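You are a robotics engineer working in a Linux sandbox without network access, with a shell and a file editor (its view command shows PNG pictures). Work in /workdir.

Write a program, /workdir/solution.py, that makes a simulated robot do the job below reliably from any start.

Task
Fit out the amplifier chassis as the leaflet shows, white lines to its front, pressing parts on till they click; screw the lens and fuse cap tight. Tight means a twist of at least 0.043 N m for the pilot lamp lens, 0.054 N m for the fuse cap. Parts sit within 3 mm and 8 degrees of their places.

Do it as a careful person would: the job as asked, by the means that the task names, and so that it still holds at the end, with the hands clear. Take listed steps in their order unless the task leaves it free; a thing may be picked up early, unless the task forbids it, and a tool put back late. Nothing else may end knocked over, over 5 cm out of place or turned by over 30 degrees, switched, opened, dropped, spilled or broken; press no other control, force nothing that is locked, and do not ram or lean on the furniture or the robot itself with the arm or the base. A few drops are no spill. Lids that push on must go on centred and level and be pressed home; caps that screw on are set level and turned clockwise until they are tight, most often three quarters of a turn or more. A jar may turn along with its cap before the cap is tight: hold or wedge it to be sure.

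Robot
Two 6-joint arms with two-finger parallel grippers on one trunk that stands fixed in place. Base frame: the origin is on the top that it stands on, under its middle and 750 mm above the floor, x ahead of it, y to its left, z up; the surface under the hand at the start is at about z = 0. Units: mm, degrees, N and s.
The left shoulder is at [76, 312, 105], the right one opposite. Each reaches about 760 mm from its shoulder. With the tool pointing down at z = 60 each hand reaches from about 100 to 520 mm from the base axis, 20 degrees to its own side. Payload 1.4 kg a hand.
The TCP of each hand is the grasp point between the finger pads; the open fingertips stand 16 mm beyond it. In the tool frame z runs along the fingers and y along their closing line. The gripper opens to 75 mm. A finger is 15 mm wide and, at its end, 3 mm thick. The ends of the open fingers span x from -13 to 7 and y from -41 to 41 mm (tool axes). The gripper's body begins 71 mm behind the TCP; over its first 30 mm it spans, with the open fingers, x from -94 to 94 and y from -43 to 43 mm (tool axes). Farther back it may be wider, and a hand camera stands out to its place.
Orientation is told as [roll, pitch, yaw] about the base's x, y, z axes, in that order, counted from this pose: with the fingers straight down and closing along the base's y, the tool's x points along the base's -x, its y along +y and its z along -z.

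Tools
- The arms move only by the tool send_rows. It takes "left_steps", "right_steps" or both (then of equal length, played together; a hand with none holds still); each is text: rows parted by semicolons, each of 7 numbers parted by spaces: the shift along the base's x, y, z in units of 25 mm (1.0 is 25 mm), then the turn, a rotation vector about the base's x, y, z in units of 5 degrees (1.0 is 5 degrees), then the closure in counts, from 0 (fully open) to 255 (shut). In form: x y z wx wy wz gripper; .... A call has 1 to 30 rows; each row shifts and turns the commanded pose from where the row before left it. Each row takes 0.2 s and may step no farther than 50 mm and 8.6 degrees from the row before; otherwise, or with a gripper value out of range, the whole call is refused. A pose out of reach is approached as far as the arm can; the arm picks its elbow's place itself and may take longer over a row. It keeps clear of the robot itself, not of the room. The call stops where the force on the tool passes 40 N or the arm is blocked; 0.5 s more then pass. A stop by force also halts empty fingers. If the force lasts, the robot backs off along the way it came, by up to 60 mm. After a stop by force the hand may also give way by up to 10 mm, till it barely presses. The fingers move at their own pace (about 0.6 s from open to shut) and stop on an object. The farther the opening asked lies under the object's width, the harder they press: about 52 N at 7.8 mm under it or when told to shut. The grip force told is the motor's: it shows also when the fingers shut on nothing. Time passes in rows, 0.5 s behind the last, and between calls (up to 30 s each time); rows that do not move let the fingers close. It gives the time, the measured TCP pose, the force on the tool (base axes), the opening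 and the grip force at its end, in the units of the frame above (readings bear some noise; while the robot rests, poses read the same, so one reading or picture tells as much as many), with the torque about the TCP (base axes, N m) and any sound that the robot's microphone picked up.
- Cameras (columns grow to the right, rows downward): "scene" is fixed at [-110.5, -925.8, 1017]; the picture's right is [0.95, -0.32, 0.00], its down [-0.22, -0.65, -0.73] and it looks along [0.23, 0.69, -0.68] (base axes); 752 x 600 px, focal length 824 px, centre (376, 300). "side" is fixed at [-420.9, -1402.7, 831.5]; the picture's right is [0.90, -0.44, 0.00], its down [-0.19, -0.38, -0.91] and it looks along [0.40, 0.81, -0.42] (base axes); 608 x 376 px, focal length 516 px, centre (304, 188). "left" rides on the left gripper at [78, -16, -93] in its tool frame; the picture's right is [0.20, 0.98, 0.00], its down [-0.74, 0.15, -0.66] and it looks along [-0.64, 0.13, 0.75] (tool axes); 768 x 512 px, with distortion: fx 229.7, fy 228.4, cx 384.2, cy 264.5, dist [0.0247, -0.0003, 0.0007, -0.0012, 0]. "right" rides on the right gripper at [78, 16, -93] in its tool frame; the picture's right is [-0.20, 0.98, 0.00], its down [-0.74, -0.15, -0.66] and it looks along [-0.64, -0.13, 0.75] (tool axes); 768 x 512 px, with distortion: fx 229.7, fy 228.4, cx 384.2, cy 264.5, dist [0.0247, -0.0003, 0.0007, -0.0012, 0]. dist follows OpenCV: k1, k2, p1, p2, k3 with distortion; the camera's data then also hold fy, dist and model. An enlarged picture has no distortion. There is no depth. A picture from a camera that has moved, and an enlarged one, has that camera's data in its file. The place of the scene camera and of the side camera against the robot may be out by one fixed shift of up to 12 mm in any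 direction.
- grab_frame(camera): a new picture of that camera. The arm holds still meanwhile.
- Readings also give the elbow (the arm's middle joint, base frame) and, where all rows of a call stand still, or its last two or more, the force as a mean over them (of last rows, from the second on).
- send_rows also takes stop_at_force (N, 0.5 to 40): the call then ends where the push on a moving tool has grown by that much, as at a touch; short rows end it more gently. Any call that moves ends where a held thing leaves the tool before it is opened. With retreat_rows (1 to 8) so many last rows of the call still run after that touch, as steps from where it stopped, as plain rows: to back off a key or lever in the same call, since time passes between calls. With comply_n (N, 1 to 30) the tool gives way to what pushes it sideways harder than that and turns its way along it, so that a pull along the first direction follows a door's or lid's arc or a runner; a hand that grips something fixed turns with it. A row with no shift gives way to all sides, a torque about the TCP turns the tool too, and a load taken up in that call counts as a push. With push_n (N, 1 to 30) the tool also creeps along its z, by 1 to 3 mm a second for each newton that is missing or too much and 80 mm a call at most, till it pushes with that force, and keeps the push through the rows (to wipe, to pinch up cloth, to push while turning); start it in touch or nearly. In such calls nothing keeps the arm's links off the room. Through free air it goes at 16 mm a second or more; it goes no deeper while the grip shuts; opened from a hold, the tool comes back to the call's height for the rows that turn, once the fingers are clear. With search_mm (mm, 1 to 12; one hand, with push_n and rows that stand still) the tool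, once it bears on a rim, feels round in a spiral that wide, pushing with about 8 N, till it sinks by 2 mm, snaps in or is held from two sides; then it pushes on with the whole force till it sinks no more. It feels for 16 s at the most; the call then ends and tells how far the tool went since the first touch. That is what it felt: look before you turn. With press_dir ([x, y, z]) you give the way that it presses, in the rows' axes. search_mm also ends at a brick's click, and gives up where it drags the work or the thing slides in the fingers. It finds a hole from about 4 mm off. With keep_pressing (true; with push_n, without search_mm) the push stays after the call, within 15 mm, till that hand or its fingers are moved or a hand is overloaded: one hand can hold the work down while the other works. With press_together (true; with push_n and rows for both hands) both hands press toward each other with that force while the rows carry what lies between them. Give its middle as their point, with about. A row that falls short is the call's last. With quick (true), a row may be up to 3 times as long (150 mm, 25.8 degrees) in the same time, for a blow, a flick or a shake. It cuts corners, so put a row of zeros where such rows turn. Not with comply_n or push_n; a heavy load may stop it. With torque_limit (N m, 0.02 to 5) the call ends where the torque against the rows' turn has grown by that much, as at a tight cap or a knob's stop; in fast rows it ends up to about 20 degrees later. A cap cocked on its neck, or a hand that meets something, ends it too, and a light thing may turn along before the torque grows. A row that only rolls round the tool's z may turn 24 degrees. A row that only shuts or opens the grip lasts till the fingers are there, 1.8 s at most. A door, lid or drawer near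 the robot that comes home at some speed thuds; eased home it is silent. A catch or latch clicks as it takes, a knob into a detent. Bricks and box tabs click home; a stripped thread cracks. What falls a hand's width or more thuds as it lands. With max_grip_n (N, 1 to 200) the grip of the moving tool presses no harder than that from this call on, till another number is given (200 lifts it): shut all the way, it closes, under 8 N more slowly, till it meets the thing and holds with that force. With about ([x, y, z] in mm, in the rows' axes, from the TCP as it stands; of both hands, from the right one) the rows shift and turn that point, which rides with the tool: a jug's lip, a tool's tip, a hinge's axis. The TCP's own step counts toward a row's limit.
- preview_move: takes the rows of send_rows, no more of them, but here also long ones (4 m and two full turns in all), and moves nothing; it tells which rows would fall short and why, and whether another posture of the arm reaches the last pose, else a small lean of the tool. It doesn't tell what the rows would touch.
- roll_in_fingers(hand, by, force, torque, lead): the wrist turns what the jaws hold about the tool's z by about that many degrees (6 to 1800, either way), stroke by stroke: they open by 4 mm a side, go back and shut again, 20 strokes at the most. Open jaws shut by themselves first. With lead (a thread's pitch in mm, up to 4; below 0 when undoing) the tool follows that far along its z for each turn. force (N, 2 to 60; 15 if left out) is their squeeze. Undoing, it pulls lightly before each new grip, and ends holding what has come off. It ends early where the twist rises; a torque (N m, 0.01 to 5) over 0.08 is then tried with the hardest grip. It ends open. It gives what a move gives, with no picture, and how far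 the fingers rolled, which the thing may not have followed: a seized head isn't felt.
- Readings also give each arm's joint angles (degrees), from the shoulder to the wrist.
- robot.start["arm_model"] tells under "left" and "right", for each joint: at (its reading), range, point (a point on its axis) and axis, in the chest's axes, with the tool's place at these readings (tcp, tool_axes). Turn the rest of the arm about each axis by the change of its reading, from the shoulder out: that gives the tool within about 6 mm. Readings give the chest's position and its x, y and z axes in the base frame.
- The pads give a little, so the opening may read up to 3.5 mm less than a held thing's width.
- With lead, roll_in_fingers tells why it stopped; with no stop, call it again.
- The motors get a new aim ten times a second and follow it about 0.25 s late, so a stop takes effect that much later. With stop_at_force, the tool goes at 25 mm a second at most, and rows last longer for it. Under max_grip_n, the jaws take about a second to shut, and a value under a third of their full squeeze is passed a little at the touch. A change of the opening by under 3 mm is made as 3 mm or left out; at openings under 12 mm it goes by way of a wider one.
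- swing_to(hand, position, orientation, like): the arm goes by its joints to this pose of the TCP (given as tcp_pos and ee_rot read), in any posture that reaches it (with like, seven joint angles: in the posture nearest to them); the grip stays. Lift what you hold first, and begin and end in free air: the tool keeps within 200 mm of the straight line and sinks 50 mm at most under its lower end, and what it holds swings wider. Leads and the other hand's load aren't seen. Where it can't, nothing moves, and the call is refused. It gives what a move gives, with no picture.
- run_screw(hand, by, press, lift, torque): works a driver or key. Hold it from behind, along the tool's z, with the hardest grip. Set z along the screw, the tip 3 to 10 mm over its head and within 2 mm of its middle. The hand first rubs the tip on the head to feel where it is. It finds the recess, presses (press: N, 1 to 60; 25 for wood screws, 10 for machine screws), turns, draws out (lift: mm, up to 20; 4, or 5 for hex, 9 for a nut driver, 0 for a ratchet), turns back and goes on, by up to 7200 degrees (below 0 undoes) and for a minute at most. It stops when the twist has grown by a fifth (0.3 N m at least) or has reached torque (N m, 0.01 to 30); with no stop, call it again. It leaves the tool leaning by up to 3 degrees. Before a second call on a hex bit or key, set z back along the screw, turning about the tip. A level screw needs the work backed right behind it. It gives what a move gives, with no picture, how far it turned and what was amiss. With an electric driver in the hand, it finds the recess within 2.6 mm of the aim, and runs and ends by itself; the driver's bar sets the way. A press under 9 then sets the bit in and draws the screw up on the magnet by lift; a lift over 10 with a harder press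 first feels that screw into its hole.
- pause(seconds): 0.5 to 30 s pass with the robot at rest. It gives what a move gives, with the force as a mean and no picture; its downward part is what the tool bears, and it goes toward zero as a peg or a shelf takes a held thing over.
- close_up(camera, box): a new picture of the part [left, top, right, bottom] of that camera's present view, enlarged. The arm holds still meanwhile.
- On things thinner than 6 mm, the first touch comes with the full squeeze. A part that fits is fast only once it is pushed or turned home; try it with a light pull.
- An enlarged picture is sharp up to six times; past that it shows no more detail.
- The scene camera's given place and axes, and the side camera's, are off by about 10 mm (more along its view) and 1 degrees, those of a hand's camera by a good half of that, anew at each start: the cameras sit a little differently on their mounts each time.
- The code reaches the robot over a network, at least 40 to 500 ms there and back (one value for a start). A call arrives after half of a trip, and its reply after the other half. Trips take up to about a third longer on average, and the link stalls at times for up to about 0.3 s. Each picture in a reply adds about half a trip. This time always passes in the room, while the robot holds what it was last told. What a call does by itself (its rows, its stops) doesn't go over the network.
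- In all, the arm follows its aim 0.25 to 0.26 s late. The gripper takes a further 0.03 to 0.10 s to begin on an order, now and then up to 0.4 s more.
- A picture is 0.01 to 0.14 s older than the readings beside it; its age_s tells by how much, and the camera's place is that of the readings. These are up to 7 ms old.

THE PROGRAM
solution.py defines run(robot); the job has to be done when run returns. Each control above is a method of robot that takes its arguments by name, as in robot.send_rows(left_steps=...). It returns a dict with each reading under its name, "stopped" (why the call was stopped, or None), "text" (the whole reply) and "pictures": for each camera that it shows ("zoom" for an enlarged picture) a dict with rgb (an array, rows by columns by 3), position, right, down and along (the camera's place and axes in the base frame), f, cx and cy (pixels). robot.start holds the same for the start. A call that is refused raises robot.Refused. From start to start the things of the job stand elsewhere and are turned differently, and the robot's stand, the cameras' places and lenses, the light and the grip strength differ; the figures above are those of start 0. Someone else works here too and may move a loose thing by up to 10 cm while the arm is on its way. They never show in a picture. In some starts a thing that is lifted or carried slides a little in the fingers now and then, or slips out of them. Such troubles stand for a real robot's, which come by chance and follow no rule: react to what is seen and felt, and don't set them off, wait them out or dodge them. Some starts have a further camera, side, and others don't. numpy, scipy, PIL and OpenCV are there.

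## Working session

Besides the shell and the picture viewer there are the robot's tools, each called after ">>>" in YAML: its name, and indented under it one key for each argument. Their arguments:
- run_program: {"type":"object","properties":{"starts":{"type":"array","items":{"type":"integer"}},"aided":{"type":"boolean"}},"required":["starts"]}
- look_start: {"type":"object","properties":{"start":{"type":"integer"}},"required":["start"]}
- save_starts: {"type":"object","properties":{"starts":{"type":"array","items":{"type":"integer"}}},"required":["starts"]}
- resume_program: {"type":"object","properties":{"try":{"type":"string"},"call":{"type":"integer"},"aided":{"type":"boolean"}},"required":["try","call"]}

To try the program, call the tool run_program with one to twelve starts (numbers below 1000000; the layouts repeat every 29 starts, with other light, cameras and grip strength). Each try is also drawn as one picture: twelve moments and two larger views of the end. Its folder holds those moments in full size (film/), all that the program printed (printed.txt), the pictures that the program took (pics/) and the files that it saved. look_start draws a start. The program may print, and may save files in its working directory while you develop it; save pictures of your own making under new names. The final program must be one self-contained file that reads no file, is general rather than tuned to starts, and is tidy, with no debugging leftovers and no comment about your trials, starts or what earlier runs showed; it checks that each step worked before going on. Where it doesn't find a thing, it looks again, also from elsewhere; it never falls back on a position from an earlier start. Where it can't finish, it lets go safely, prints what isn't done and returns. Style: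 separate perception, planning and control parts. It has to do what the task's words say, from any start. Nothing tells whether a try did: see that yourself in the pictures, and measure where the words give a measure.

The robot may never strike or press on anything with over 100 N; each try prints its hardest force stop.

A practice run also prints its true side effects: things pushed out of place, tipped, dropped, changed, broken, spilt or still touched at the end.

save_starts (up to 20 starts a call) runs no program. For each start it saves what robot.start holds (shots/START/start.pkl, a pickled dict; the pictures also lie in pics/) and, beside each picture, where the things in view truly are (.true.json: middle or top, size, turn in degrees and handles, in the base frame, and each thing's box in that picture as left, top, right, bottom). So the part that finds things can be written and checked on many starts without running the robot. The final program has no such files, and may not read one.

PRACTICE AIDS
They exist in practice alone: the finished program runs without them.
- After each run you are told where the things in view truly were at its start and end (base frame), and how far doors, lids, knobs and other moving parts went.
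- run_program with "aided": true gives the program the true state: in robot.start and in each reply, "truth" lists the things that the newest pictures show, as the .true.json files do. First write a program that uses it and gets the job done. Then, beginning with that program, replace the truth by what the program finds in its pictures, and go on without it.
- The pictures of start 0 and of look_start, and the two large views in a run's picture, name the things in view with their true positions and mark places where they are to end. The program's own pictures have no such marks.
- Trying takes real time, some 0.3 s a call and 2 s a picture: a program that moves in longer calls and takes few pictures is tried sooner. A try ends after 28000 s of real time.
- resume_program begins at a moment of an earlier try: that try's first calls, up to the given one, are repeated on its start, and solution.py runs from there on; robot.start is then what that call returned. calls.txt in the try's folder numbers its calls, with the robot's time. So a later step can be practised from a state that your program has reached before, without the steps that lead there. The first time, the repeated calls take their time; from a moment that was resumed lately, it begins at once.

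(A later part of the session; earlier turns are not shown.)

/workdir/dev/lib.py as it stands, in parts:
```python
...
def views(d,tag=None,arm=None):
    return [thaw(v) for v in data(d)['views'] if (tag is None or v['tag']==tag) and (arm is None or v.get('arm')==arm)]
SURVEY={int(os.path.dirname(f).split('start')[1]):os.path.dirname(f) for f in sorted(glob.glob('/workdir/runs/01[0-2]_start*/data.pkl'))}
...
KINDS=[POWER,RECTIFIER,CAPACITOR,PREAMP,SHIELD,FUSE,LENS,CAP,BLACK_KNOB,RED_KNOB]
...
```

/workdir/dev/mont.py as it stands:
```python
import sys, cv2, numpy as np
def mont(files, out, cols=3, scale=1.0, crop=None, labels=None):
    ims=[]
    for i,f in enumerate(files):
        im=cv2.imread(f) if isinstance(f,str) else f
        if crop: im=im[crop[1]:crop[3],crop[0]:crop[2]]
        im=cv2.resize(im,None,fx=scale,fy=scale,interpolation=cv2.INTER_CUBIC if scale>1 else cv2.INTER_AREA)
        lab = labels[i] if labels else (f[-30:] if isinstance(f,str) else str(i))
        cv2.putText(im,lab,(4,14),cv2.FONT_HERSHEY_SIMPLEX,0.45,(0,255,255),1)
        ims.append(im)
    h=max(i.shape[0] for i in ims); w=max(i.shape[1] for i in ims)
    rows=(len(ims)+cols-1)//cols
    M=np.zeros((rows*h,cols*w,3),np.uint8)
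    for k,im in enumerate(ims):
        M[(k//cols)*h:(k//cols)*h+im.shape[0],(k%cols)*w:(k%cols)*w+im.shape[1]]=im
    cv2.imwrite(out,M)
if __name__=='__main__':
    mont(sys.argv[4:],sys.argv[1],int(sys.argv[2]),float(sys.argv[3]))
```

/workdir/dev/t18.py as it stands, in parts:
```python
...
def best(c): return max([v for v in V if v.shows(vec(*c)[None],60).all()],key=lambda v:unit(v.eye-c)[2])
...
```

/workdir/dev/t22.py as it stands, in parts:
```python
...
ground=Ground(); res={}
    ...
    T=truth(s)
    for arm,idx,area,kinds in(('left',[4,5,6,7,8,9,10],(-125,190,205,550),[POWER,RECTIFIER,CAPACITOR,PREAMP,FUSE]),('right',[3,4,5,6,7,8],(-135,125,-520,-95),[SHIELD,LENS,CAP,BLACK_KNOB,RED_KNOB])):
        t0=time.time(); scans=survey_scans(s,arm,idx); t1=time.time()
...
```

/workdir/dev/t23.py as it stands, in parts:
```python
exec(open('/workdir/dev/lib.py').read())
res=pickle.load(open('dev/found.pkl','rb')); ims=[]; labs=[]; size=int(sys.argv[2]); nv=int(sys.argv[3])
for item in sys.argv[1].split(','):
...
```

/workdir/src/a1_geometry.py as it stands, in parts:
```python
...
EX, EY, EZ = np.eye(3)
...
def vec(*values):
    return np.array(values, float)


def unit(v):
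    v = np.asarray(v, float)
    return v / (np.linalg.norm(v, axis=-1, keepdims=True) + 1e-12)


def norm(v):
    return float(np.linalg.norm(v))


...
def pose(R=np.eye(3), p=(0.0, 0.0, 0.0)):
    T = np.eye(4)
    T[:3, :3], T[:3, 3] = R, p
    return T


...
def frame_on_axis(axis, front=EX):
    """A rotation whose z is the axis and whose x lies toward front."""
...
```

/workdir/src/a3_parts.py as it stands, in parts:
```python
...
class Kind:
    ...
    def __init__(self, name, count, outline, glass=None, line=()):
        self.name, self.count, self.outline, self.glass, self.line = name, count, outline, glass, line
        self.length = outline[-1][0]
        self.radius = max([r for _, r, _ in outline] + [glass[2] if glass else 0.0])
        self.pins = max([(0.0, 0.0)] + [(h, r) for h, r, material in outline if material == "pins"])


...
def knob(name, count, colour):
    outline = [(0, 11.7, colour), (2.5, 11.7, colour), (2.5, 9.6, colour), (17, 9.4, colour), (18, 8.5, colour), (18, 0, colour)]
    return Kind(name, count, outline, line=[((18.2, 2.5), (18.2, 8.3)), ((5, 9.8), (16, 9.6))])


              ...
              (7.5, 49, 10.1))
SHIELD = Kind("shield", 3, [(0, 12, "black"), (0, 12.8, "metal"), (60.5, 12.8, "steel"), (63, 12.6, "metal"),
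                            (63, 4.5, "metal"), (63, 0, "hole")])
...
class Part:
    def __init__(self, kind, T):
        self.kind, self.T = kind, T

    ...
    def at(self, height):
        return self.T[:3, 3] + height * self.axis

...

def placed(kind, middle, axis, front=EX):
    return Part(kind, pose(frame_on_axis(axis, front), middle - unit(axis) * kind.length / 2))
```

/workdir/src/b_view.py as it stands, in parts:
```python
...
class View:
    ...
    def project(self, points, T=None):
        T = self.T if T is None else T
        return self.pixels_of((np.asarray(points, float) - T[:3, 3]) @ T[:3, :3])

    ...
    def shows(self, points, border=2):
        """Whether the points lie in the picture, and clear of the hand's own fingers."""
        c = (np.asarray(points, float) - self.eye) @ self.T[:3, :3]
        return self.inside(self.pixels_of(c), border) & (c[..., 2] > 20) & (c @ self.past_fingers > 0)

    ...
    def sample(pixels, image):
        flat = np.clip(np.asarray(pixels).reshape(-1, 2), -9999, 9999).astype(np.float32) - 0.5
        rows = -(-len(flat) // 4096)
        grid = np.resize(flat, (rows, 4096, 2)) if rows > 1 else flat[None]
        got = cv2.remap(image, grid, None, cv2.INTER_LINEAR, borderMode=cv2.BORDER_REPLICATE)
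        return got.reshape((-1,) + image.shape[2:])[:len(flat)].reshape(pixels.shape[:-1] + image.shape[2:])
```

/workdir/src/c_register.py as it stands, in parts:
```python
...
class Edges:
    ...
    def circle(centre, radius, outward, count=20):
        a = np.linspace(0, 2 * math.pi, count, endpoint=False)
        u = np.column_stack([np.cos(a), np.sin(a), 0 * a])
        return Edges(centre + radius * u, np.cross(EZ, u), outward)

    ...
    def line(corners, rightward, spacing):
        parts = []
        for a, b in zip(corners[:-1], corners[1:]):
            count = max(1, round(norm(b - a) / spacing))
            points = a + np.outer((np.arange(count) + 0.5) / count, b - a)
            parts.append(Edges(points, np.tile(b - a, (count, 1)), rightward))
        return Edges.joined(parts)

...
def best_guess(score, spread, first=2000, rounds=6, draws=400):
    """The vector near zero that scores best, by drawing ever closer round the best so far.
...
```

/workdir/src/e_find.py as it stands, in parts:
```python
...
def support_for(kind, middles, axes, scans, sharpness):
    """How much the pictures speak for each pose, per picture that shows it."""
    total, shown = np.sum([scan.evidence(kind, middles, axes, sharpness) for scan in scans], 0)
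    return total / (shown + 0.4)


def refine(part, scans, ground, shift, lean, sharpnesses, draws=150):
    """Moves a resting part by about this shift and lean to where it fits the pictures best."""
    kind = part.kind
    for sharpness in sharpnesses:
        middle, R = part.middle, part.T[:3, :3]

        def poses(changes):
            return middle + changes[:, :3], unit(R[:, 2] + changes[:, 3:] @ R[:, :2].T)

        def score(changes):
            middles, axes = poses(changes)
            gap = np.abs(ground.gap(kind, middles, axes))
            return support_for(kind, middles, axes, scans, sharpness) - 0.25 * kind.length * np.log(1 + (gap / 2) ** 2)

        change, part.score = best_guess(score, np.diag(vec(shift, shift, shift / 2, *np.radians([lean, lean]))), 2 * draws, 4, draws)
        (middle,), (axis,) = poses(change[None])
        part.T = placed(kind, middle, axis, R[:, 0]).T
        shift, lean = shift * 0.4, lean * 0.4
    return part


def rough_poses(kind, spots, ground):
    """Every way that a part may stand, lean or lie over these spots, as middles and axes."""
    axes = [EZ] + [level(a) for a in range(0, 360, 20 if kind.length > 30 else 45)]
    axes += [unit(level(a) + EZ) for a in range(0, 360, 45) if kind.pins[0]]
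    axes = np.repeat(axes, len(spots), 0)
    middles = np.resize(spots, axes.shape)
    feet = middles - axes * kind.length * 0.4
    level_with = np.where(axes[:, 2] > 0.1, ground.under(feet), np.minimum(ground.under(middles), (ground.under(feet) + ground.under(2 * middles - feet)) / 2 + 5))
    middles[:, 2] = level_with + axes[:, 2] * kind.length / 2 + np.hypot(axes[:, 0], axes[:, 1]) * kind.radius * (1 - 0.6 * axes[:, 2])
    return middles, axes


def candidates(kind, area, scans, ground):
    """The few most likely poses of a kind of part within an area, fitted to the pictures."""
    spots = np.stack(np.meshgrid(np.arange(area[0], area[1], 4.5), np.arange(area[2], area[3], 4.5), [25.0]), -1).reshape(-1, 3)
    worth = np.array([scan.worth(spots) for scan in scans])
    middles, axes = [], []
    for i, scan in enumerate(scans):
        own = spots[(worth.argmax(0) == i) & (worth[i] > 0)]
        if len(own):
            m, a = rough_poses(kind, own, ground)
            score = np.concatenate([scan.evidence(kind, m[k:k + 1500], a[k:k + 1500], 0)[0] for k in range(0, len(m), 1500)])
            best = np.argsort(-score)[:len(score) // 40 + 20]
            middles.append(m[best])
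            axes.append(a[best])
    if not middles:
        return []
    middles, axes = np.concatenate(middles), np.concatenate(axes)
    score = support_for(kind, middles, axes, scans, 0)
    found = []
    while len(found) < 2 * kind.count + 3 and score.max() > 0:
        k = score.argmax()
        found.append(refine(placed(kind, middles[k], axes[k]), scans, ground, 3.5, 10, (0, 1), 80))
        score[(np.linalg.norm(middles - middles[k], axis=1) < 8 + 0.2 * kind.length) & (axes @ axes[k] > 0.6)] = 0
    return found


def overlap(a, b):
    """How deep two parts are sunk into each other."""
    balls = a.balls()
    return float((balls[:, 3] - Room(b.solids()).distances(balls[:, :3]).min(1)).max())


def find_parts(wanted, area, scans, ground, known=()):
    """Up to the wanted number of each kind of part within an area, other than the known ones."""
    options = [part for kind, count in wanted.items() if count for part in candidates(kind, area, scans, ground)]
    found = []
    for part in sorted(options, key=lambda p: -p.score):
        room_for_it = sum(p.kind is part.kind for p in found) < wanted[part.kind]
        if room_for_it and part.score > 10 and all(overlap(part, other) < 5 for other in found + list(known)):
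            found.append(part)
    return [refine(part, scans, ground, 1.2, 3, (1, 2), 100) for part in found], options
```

View /workdir/v/m1.png

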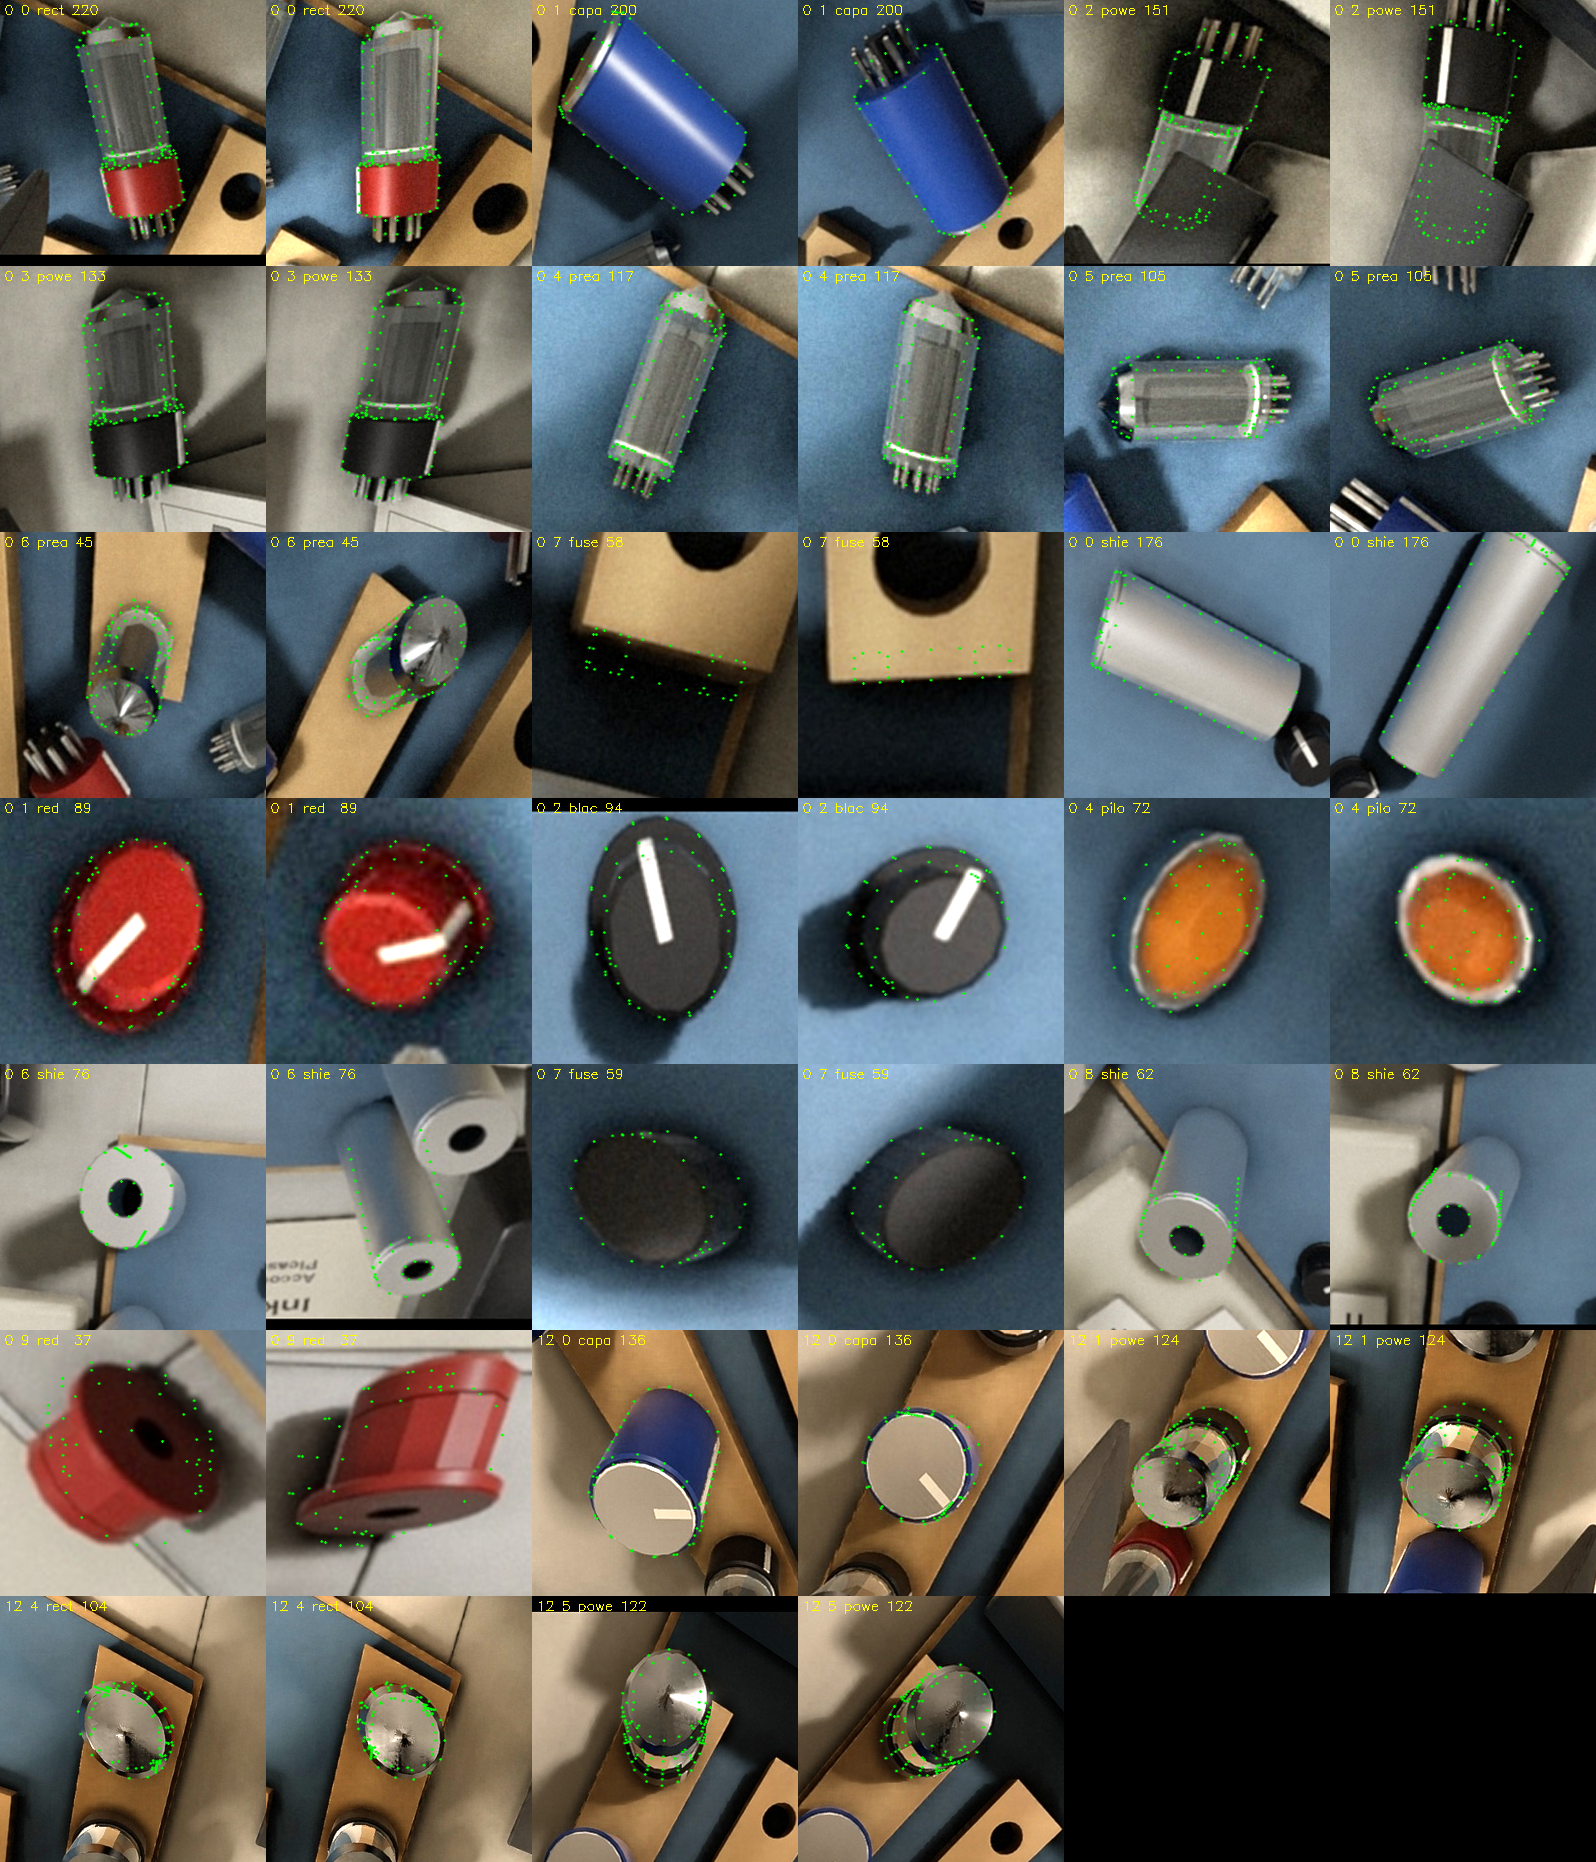

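```bash
cd /workdir && python - <<'E'
s=open('/workdir/src/e_find.py').read()
a=s.index('def refine('); b=s.index('def rough_poses')
s=s[:a]+'''def refine(part, scans, ground, shift, lean, sharpnesses, draws=120):
    """A resting part, moved by about this shift and lean to where it fits the pictures best."""
    kind, middle, R = part.kind, part.middle, part.T[:3, :3]
    for sharpness in sharpnesses:
        def poses(changes):
            return middle + changes[:, :3], unit(R[:, 2] + changes[:, 3:] @ R[:, :2].T)

        def score(changes):
            middles, axes = poses(changes)
            gap = ground.gap(kind, middles, axes)
            return support_for(kind, middles, axes, scans, sharpness) - 0.25 * kind.length * np.log(1 + (gap / 2) ** 2)

        change, fit = best_guess(score, np.diag(vec(shift, shift, shift / 2, *np.radians([lean, lean]))), 2 * draws, 4, draws)
        (middle,), (axis,) = poses(change[None])
        R, shift, lean = frame_on_axis(axis, R[:, 0]), shift * 0.4, lean * 0.4
    return placed(kind, middle, axis, R[:, 0], fit)


def settled(part, scans, ground, shift, lean, sharpnesses, draws=120):
    """Like refine, but a part is taken to stand quite upright unless the pictures clearly deny it."""
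    free = refine(part, scans, ground, shift, lean, sharpnesses, draws)
    if free.tilt > 25:
        return free
    top = free.at(0.8 * free.kind.length)
    upright = placed(part.kind, top - 0.3 * part.kind.length * EZ, EZ, free.T[:3, 0])
    upright = refine(upright, scans, ground, max(shift / 2, free.tilt / 8), 0, sharpnesses, draws // 2)
    upright.score *= 1.15
    return max(free, upright, key=lambda p: p.score)


'''+s[b:]
a=s.index('    found = []\n    while len(found)'); b=s.index('def overlap')
s=s[:a]+'''    found = []
    for _ in range(kind.count + 3):
        if score.max() < 5:
            break
        near = np.linalg.norm(middles - middles[score.argmax()], axis=1) < 9 + 0.25 * kind.length
        local, tried = score * near, []
        while len(tried) < 4 and local.max() > 0.45 * score.max():
            k = local.argmax()
            tried.append(refine(placed(kind, middles[k], axes[k]), scans, ground, 3.5, 10 * (axes[k, 2] < 1), [0], 40))
            local[axes @ axes[k] > 0.75] = 0
        found += [settled(part, scans, ground, 1.6, 5, [1], 60) for part in sorted(tried, key=lambda p: -p.score)[:2]]
        score[near] = 0
    return found


'''+s[b:]
s=s.replace("return [refine(part, scans, ground, 1.2, 3, (1, 2), 100) for part in found], options","return [settled(part, scans, ground, 1.2, 3, (1, 2), 80) for part in found], options")
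open('/workdir/src/e_find.py','w').write(s)
s=open('/workdir/src/a3_parts.py').read()
s=s.replace('''    def __init__(self, kind, T):
        self.kind, self.T = kind, T''','''    def __init__(self, kind, T, score=0.0):
        self.kind, self.T, self.score = kind, T, score''')
s=s.replace('''def placed(kind, middle, axis, front=EX):
    return Part(kind, pose(frame_on_axis(axis, front), middle - unit(axis) * kind.length / 2))''','''def placed(kind, middle, axis, front=EX, score=0.0):
    return Part(kind, pose(frame_on_axis(axis, front), middle - unit(axis) * kind.length / 2), score)''')
s=s.replace('[(0, 12, "black"), (0, 12.8, "metal"), (60.5','[(0, 12.8, "black"), (60.5')
s=s.replace('outline = [(0, 11.7, colour), (2.5','outline = [(0, 3.3, "hole"), (0, 11.7, colour), (2.5')
open('/workdir/src/a3_parts.py','w').write(s)
E
sed -i 's/PREAMP,FUSE\]),/PREAMP]),/' dev/t22.py; python dev/t22.py -
```

```text
0 l 0.7+13.0s 7 rec219 cap199 pow151 pow132 pre118 pre106 pre51 | next []
0 r 1.0+5.2s 10 shi178 red98 bla106 bla108 shi86 pil76 bla94 shi83 fus66 red59![-51.0, -483.0, 11.0]t97/d90t0 | next []
1 l 0.8+13.6s 7 rec200 cap165 pow162 pow128 pre100 pre107 pre79 | next [('pow', 123), ('pre', 121)]
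1 r 0.9+5.0s 10 shi176 shi162 shi152 bla117 red120 bla97![-39.0, -430.0, 18.0]t0/d53t0 bla101 pil82 red85![-92.0, -292.0, 19.0]t0/d59t0 fus60 | next []
2 l 1.0+13.4s 7 rec242 cap142 pow155 pow154 pre115 pre127 pre105 | next []
2 r 0.6+5.3s 10 shi181 shi162 red103 bla109![32.0, -408.0, 18.0]t0/d67t0 red98![-82.0, -453.0, 17.0]t0/d148t0 bla104 bla101 pil83 shi78 fus65 | next []
3 l 0.9+14.2s 7 rec219 cap177 pow154 pow133 pre106 pre97 pre106 | next [('pow', 147), ('rec', 136)]
3 r 0.9+5.5s 10 shi174 red103![-45.0, -412.0, 19.0]t0/d92t0 red126 bla104![17.0, -391.0, 18.0]t0/d48t0 bla97 shi97 bla98 shi74 pil74 fus53 | next [('shi', 84)]
4 l 0.9+13.8s 7 pow191 cap156 rec126 pow130 pre96 pre97 pre68 | next []
4 r 0.7+5.0s 10 shi165 shi170 bla100 red106 bla105 bla110 red99![-100.0, -359.0, 19.0]t0/d91t0 shi90 pil68 fus48 | next []
5 l 0.6+14.3s 7 pow206 cap178 rec167 pow159 pre116 pre108 pre83 | next [('rec', 87)]
5 r 0.9+5.0s 8 shi158 shi146 bla114 red109 bla106 bla104 shi71 pil65 | next []
6 l 1.0+13.3s 6 rec225 cap214 pow143 pre53 pre55 pre48 | next []
6 r 0.6+4.7s 10 shi184 shi152 bla118 bla116![-27.0, -389.0, 19.0]t0/d70t0 red118![-42.0, -289.0, 19.0]t0/d63t0 red121 shi105 bla110 pil71 fus48 | next []
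7 l 0.7+13.0s 7 cap241 pow213 pow130 rec115 pre112 pre109 pre45 | next []
7 r 0.9+4.7s 10 shi157 red111 bla114 bla111![7.0, -434.0, 20.0]t0/d92t0 bla91 red79![-44.0, -394.0, 19.0]t0/d79t0 pil79 shi71 fus70 shi73 | next [('shi', 61)]
9 l 1.0+13.1s 7 cap239 rec179 pow173 pow138 pre114 pre98 pre54 | next [('pow', 114), ('pow', 75)]
9 r 0.5+4.5s 10 shi114 bla109 red114 bla106 bla88 red79![-83.0, -362.0, 18.0]t0/d59t0 pil73 shi64 shi66 fus61 | next [('shi', 83)]
10 l 0.6+12.6s 7 rec213 cap219 pow120 pre109 pow109 pre98 pre50 | next []
10 r 0.9+4.8s 9 shi164 red115 red111 bla111 bla101 bla109 shi87 pil89 shi80 | next [('shi', 45)]
11 l 0.6+13.5s 7 rec214 cap132 pow128 pow113 pre105 pre109 pre95 | next []
11 r 0.9+5.3s 10 red110 red107 bla111 shi107 bla103 bla94 shi92 pil80 shi77 fus60 | next [('shi', 33)]
12 l 1.0+13.7s 7 cap152 pow149 pow141 rec118 pre115 pre104 pre97 | next [('pre', 65), ('pre', 59)]
12 r 1.1+5.3s 10 red106 red108 bla107 bla105 shi97 bla102 shi82 shi76 pil78 fus71 | next [('shi', 69)]
18 l 1.1+14.0s 7 pow228 cap146 rec136 pow149 pre103 pre96 pre72 | next [('pre', 107), ('pre', 94)]
18 r 0.8+5.2s 10 red127![-83.0, -381.0, 19.0]t0/d46t0 bla107 bla114 red111 bla106 shi97 shi74 pil77 fus69 shi58 | next [('shi', 65)]
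22 l 0.9+14.5s 7 rec235 cap166 pow140 pow136 pre113 pre101 pre92 | next [('pre', 85), ('pre', 67)]
22 r 0.7+5.1s 10 shi177 shi111 red118 bla102 bla105 shi96 red95![-106.0, -398.0, 18.0]t0/d91t0 bla95 pil80 fus53 | next [('shi', 64)]
23 l 0.6+13.8s 5 rec235 pow216 cap160 pre111 pre113 | next []
23 r 0.6+5.5s 10 shi176 bla118 red109![-71.0, -289.0, 19.0]t0/d88t0 bla112 bla112 red107 shi91 pil81 fus82 shi82 | next [('shi', 59)]
```

```bash
cd /workdir && cat > dev/t24.py <<'E'
exec(open('/workdir/dev/lib.py').read())
res=pickle.load(open('dev/found.pkl','rb')); acc={}; S=9
for (s,arm),L in res.items():
    V=views(SURVEY[s],'zoom',arm)[3:]
    for n,T,sc in L:
        p=Part(next(k for k in KINDS if k.name==n),T); k=p.kind
        if p.tilt<80 or sc<90: continue
        for v in V:
            tw=unit(v.eye-p.middle)
            if abs(tw@p.axis)>0.25 or tw[2]<0.7 or not v.shows(np.array([p.at(-4),p.at(k.length+4)]),10).all(): continue
            R=frame_on_axis(p.axis,tw); h=np.arange(-4,k.length+4,1/S); u=np.arange(-18,18,1/S)
            H,U=np.meshgrid(h,u); rr=np.interp(H,probes_of(k).heights,probes_of(k).radii)
            if k.glass: rr=np.where((H>k.glass[0])&(H<k.glass[1]),k.glass[2],rr)
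            P=p.T[:3,3]+H[...,None]*R[:,2]+U[...,None]*R[:,1]+np.sqrt(np.maximum(rr**2-U**2,0))[...,None]*R[:,0]*0
            im=v.sample(v.project(P),v.rgb).astype(float); acc.setdefault(k,[]).append(im/np.percentile(im,90))
rows=[]
for k,L in acc.items():
    im=np.clip(np.median(L,0)*200,0,255).astype(np.uint8)[...,::-1].copy(); pr=probes_of(k)
    for h,r in zip(pr.heights,pr.radii): cv2.circle(im,(int((h+4)*S),int((18+r)*S)),2,(0,255,0),-1)
    for h in range(0,int(k.length)+1,5): cv2.line(im,((h+4)*S,0),((h+4)*S,10),(0,255,255)); cv2.putText(im,str(h),((h+4)*S,22),0,0.35,(0,255,255))
    for r in range(-15,16,5): cv2.line(im,(0,(18+r)*S),(10,(18+r)*S),(0,255,255))
    cv2.putText(im,str(len(L)),(5,50),0,0.5,(0,255,255)); rows.append(np.pad(im,((0,0),(0,860-im.shape[1]),(0,0))))
rows+= [0*rows[0]]*(len(rows)%2)
cv2.imwrite('v/m1.png',np.vstack([np.hstack(rows[i:i+2]) for i in range(0,len(rows),2)]))
E
python dev/t24.py
```

```text
(no output)
```

View /workdir/v/m1.png

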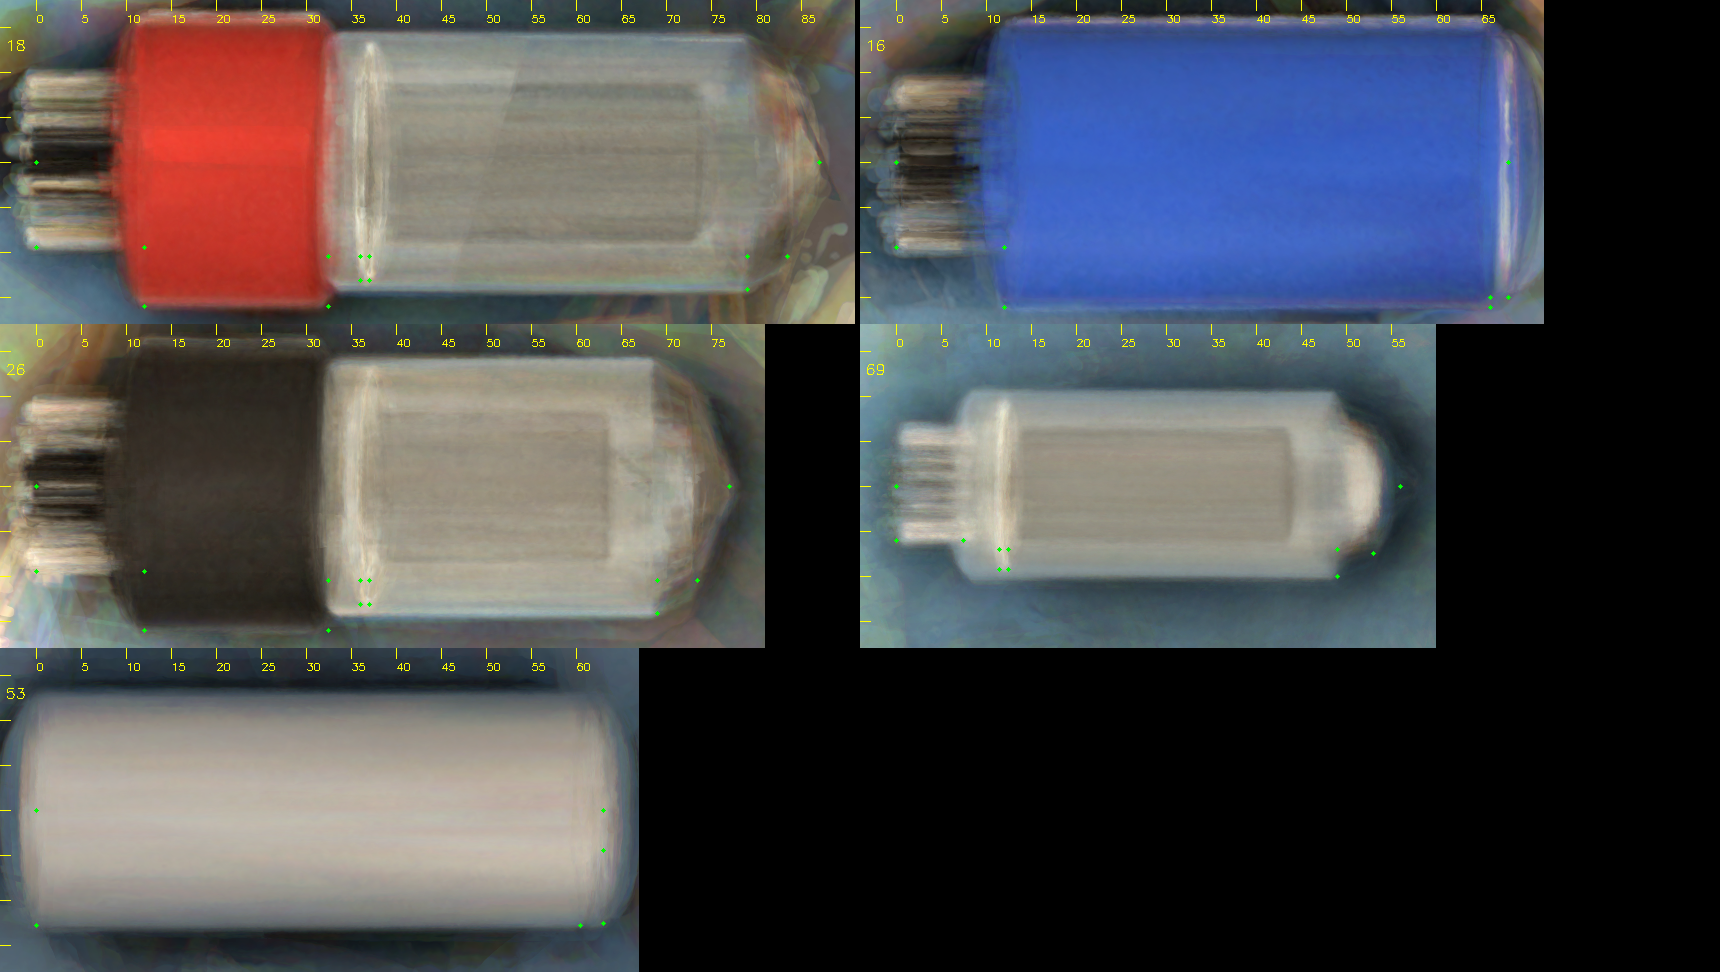

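```bash
cd /workdir; ls; wc -l src/*.py exp/*.py dev/*.py | tail -80
```

```text
b.sh
dev
exp
l.sh
pics
runs
shots
solution.py
src
start0
v
   191 src/a1_geometry.py
   114 src/a2_bench.py
    89 src/a3_parts.py
    72 src/b_view.py
   341 src/c_register.py
   193 src/d_scan.py
   139 src/e_find.py
   140 src/f_paths.py
   112 src/h_arm.py
    85 src/i_cell.py
    57 exp/base0.py
    14 exp/base1.py
    52 exp/base2.py
    22 exp/e1.py
    10 exp/e10.py
    37 exp/e11.py
    21 exp/e12.py
    26 exp/e13.py
    53 exp/e14.py
    44 exp/e2.py
    31 exp/e3.py
    40 exp/e4.py
     5 exp/e5.py
    23 exp/e6.py
    19 exp/e7.py
    30 exp/e8.py
    27 exp/e9.py
   103 exp/prim.py
    93 dev/ba.py
    40 dev/ba2.py
    77 dev/lib.py
    18 dev/mont.py
     9 dev/plot.py
    14 dev/sn.py
    18 dev/t1.py
    11 dev/t10.py
    15 dev/t11.py
    28 dev/t12.py
    13 dev/t13.py
     4 dev/t14.py
     5 dev/t15.py
    17 dev/t16.py
    13 dev/t17.py
     5 dev/t18.py
    13 dev/t19.py
    22 dev/t2.py
    12 dev/t20.py
    11 dev/t21.py
    14 dev/t22.py
    11 dev/t23.py
    24 dev/t24.py
     8 dev/t3.py
     8 dev/t4.py
    14 dev/t5.py
    33 dev/t6.py
    12 dev/t7.py
    19 dev/t8.py
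    35 dev/t9.py
    15 dev/tab.py
    26 dev/vox.py
  2747 total
```

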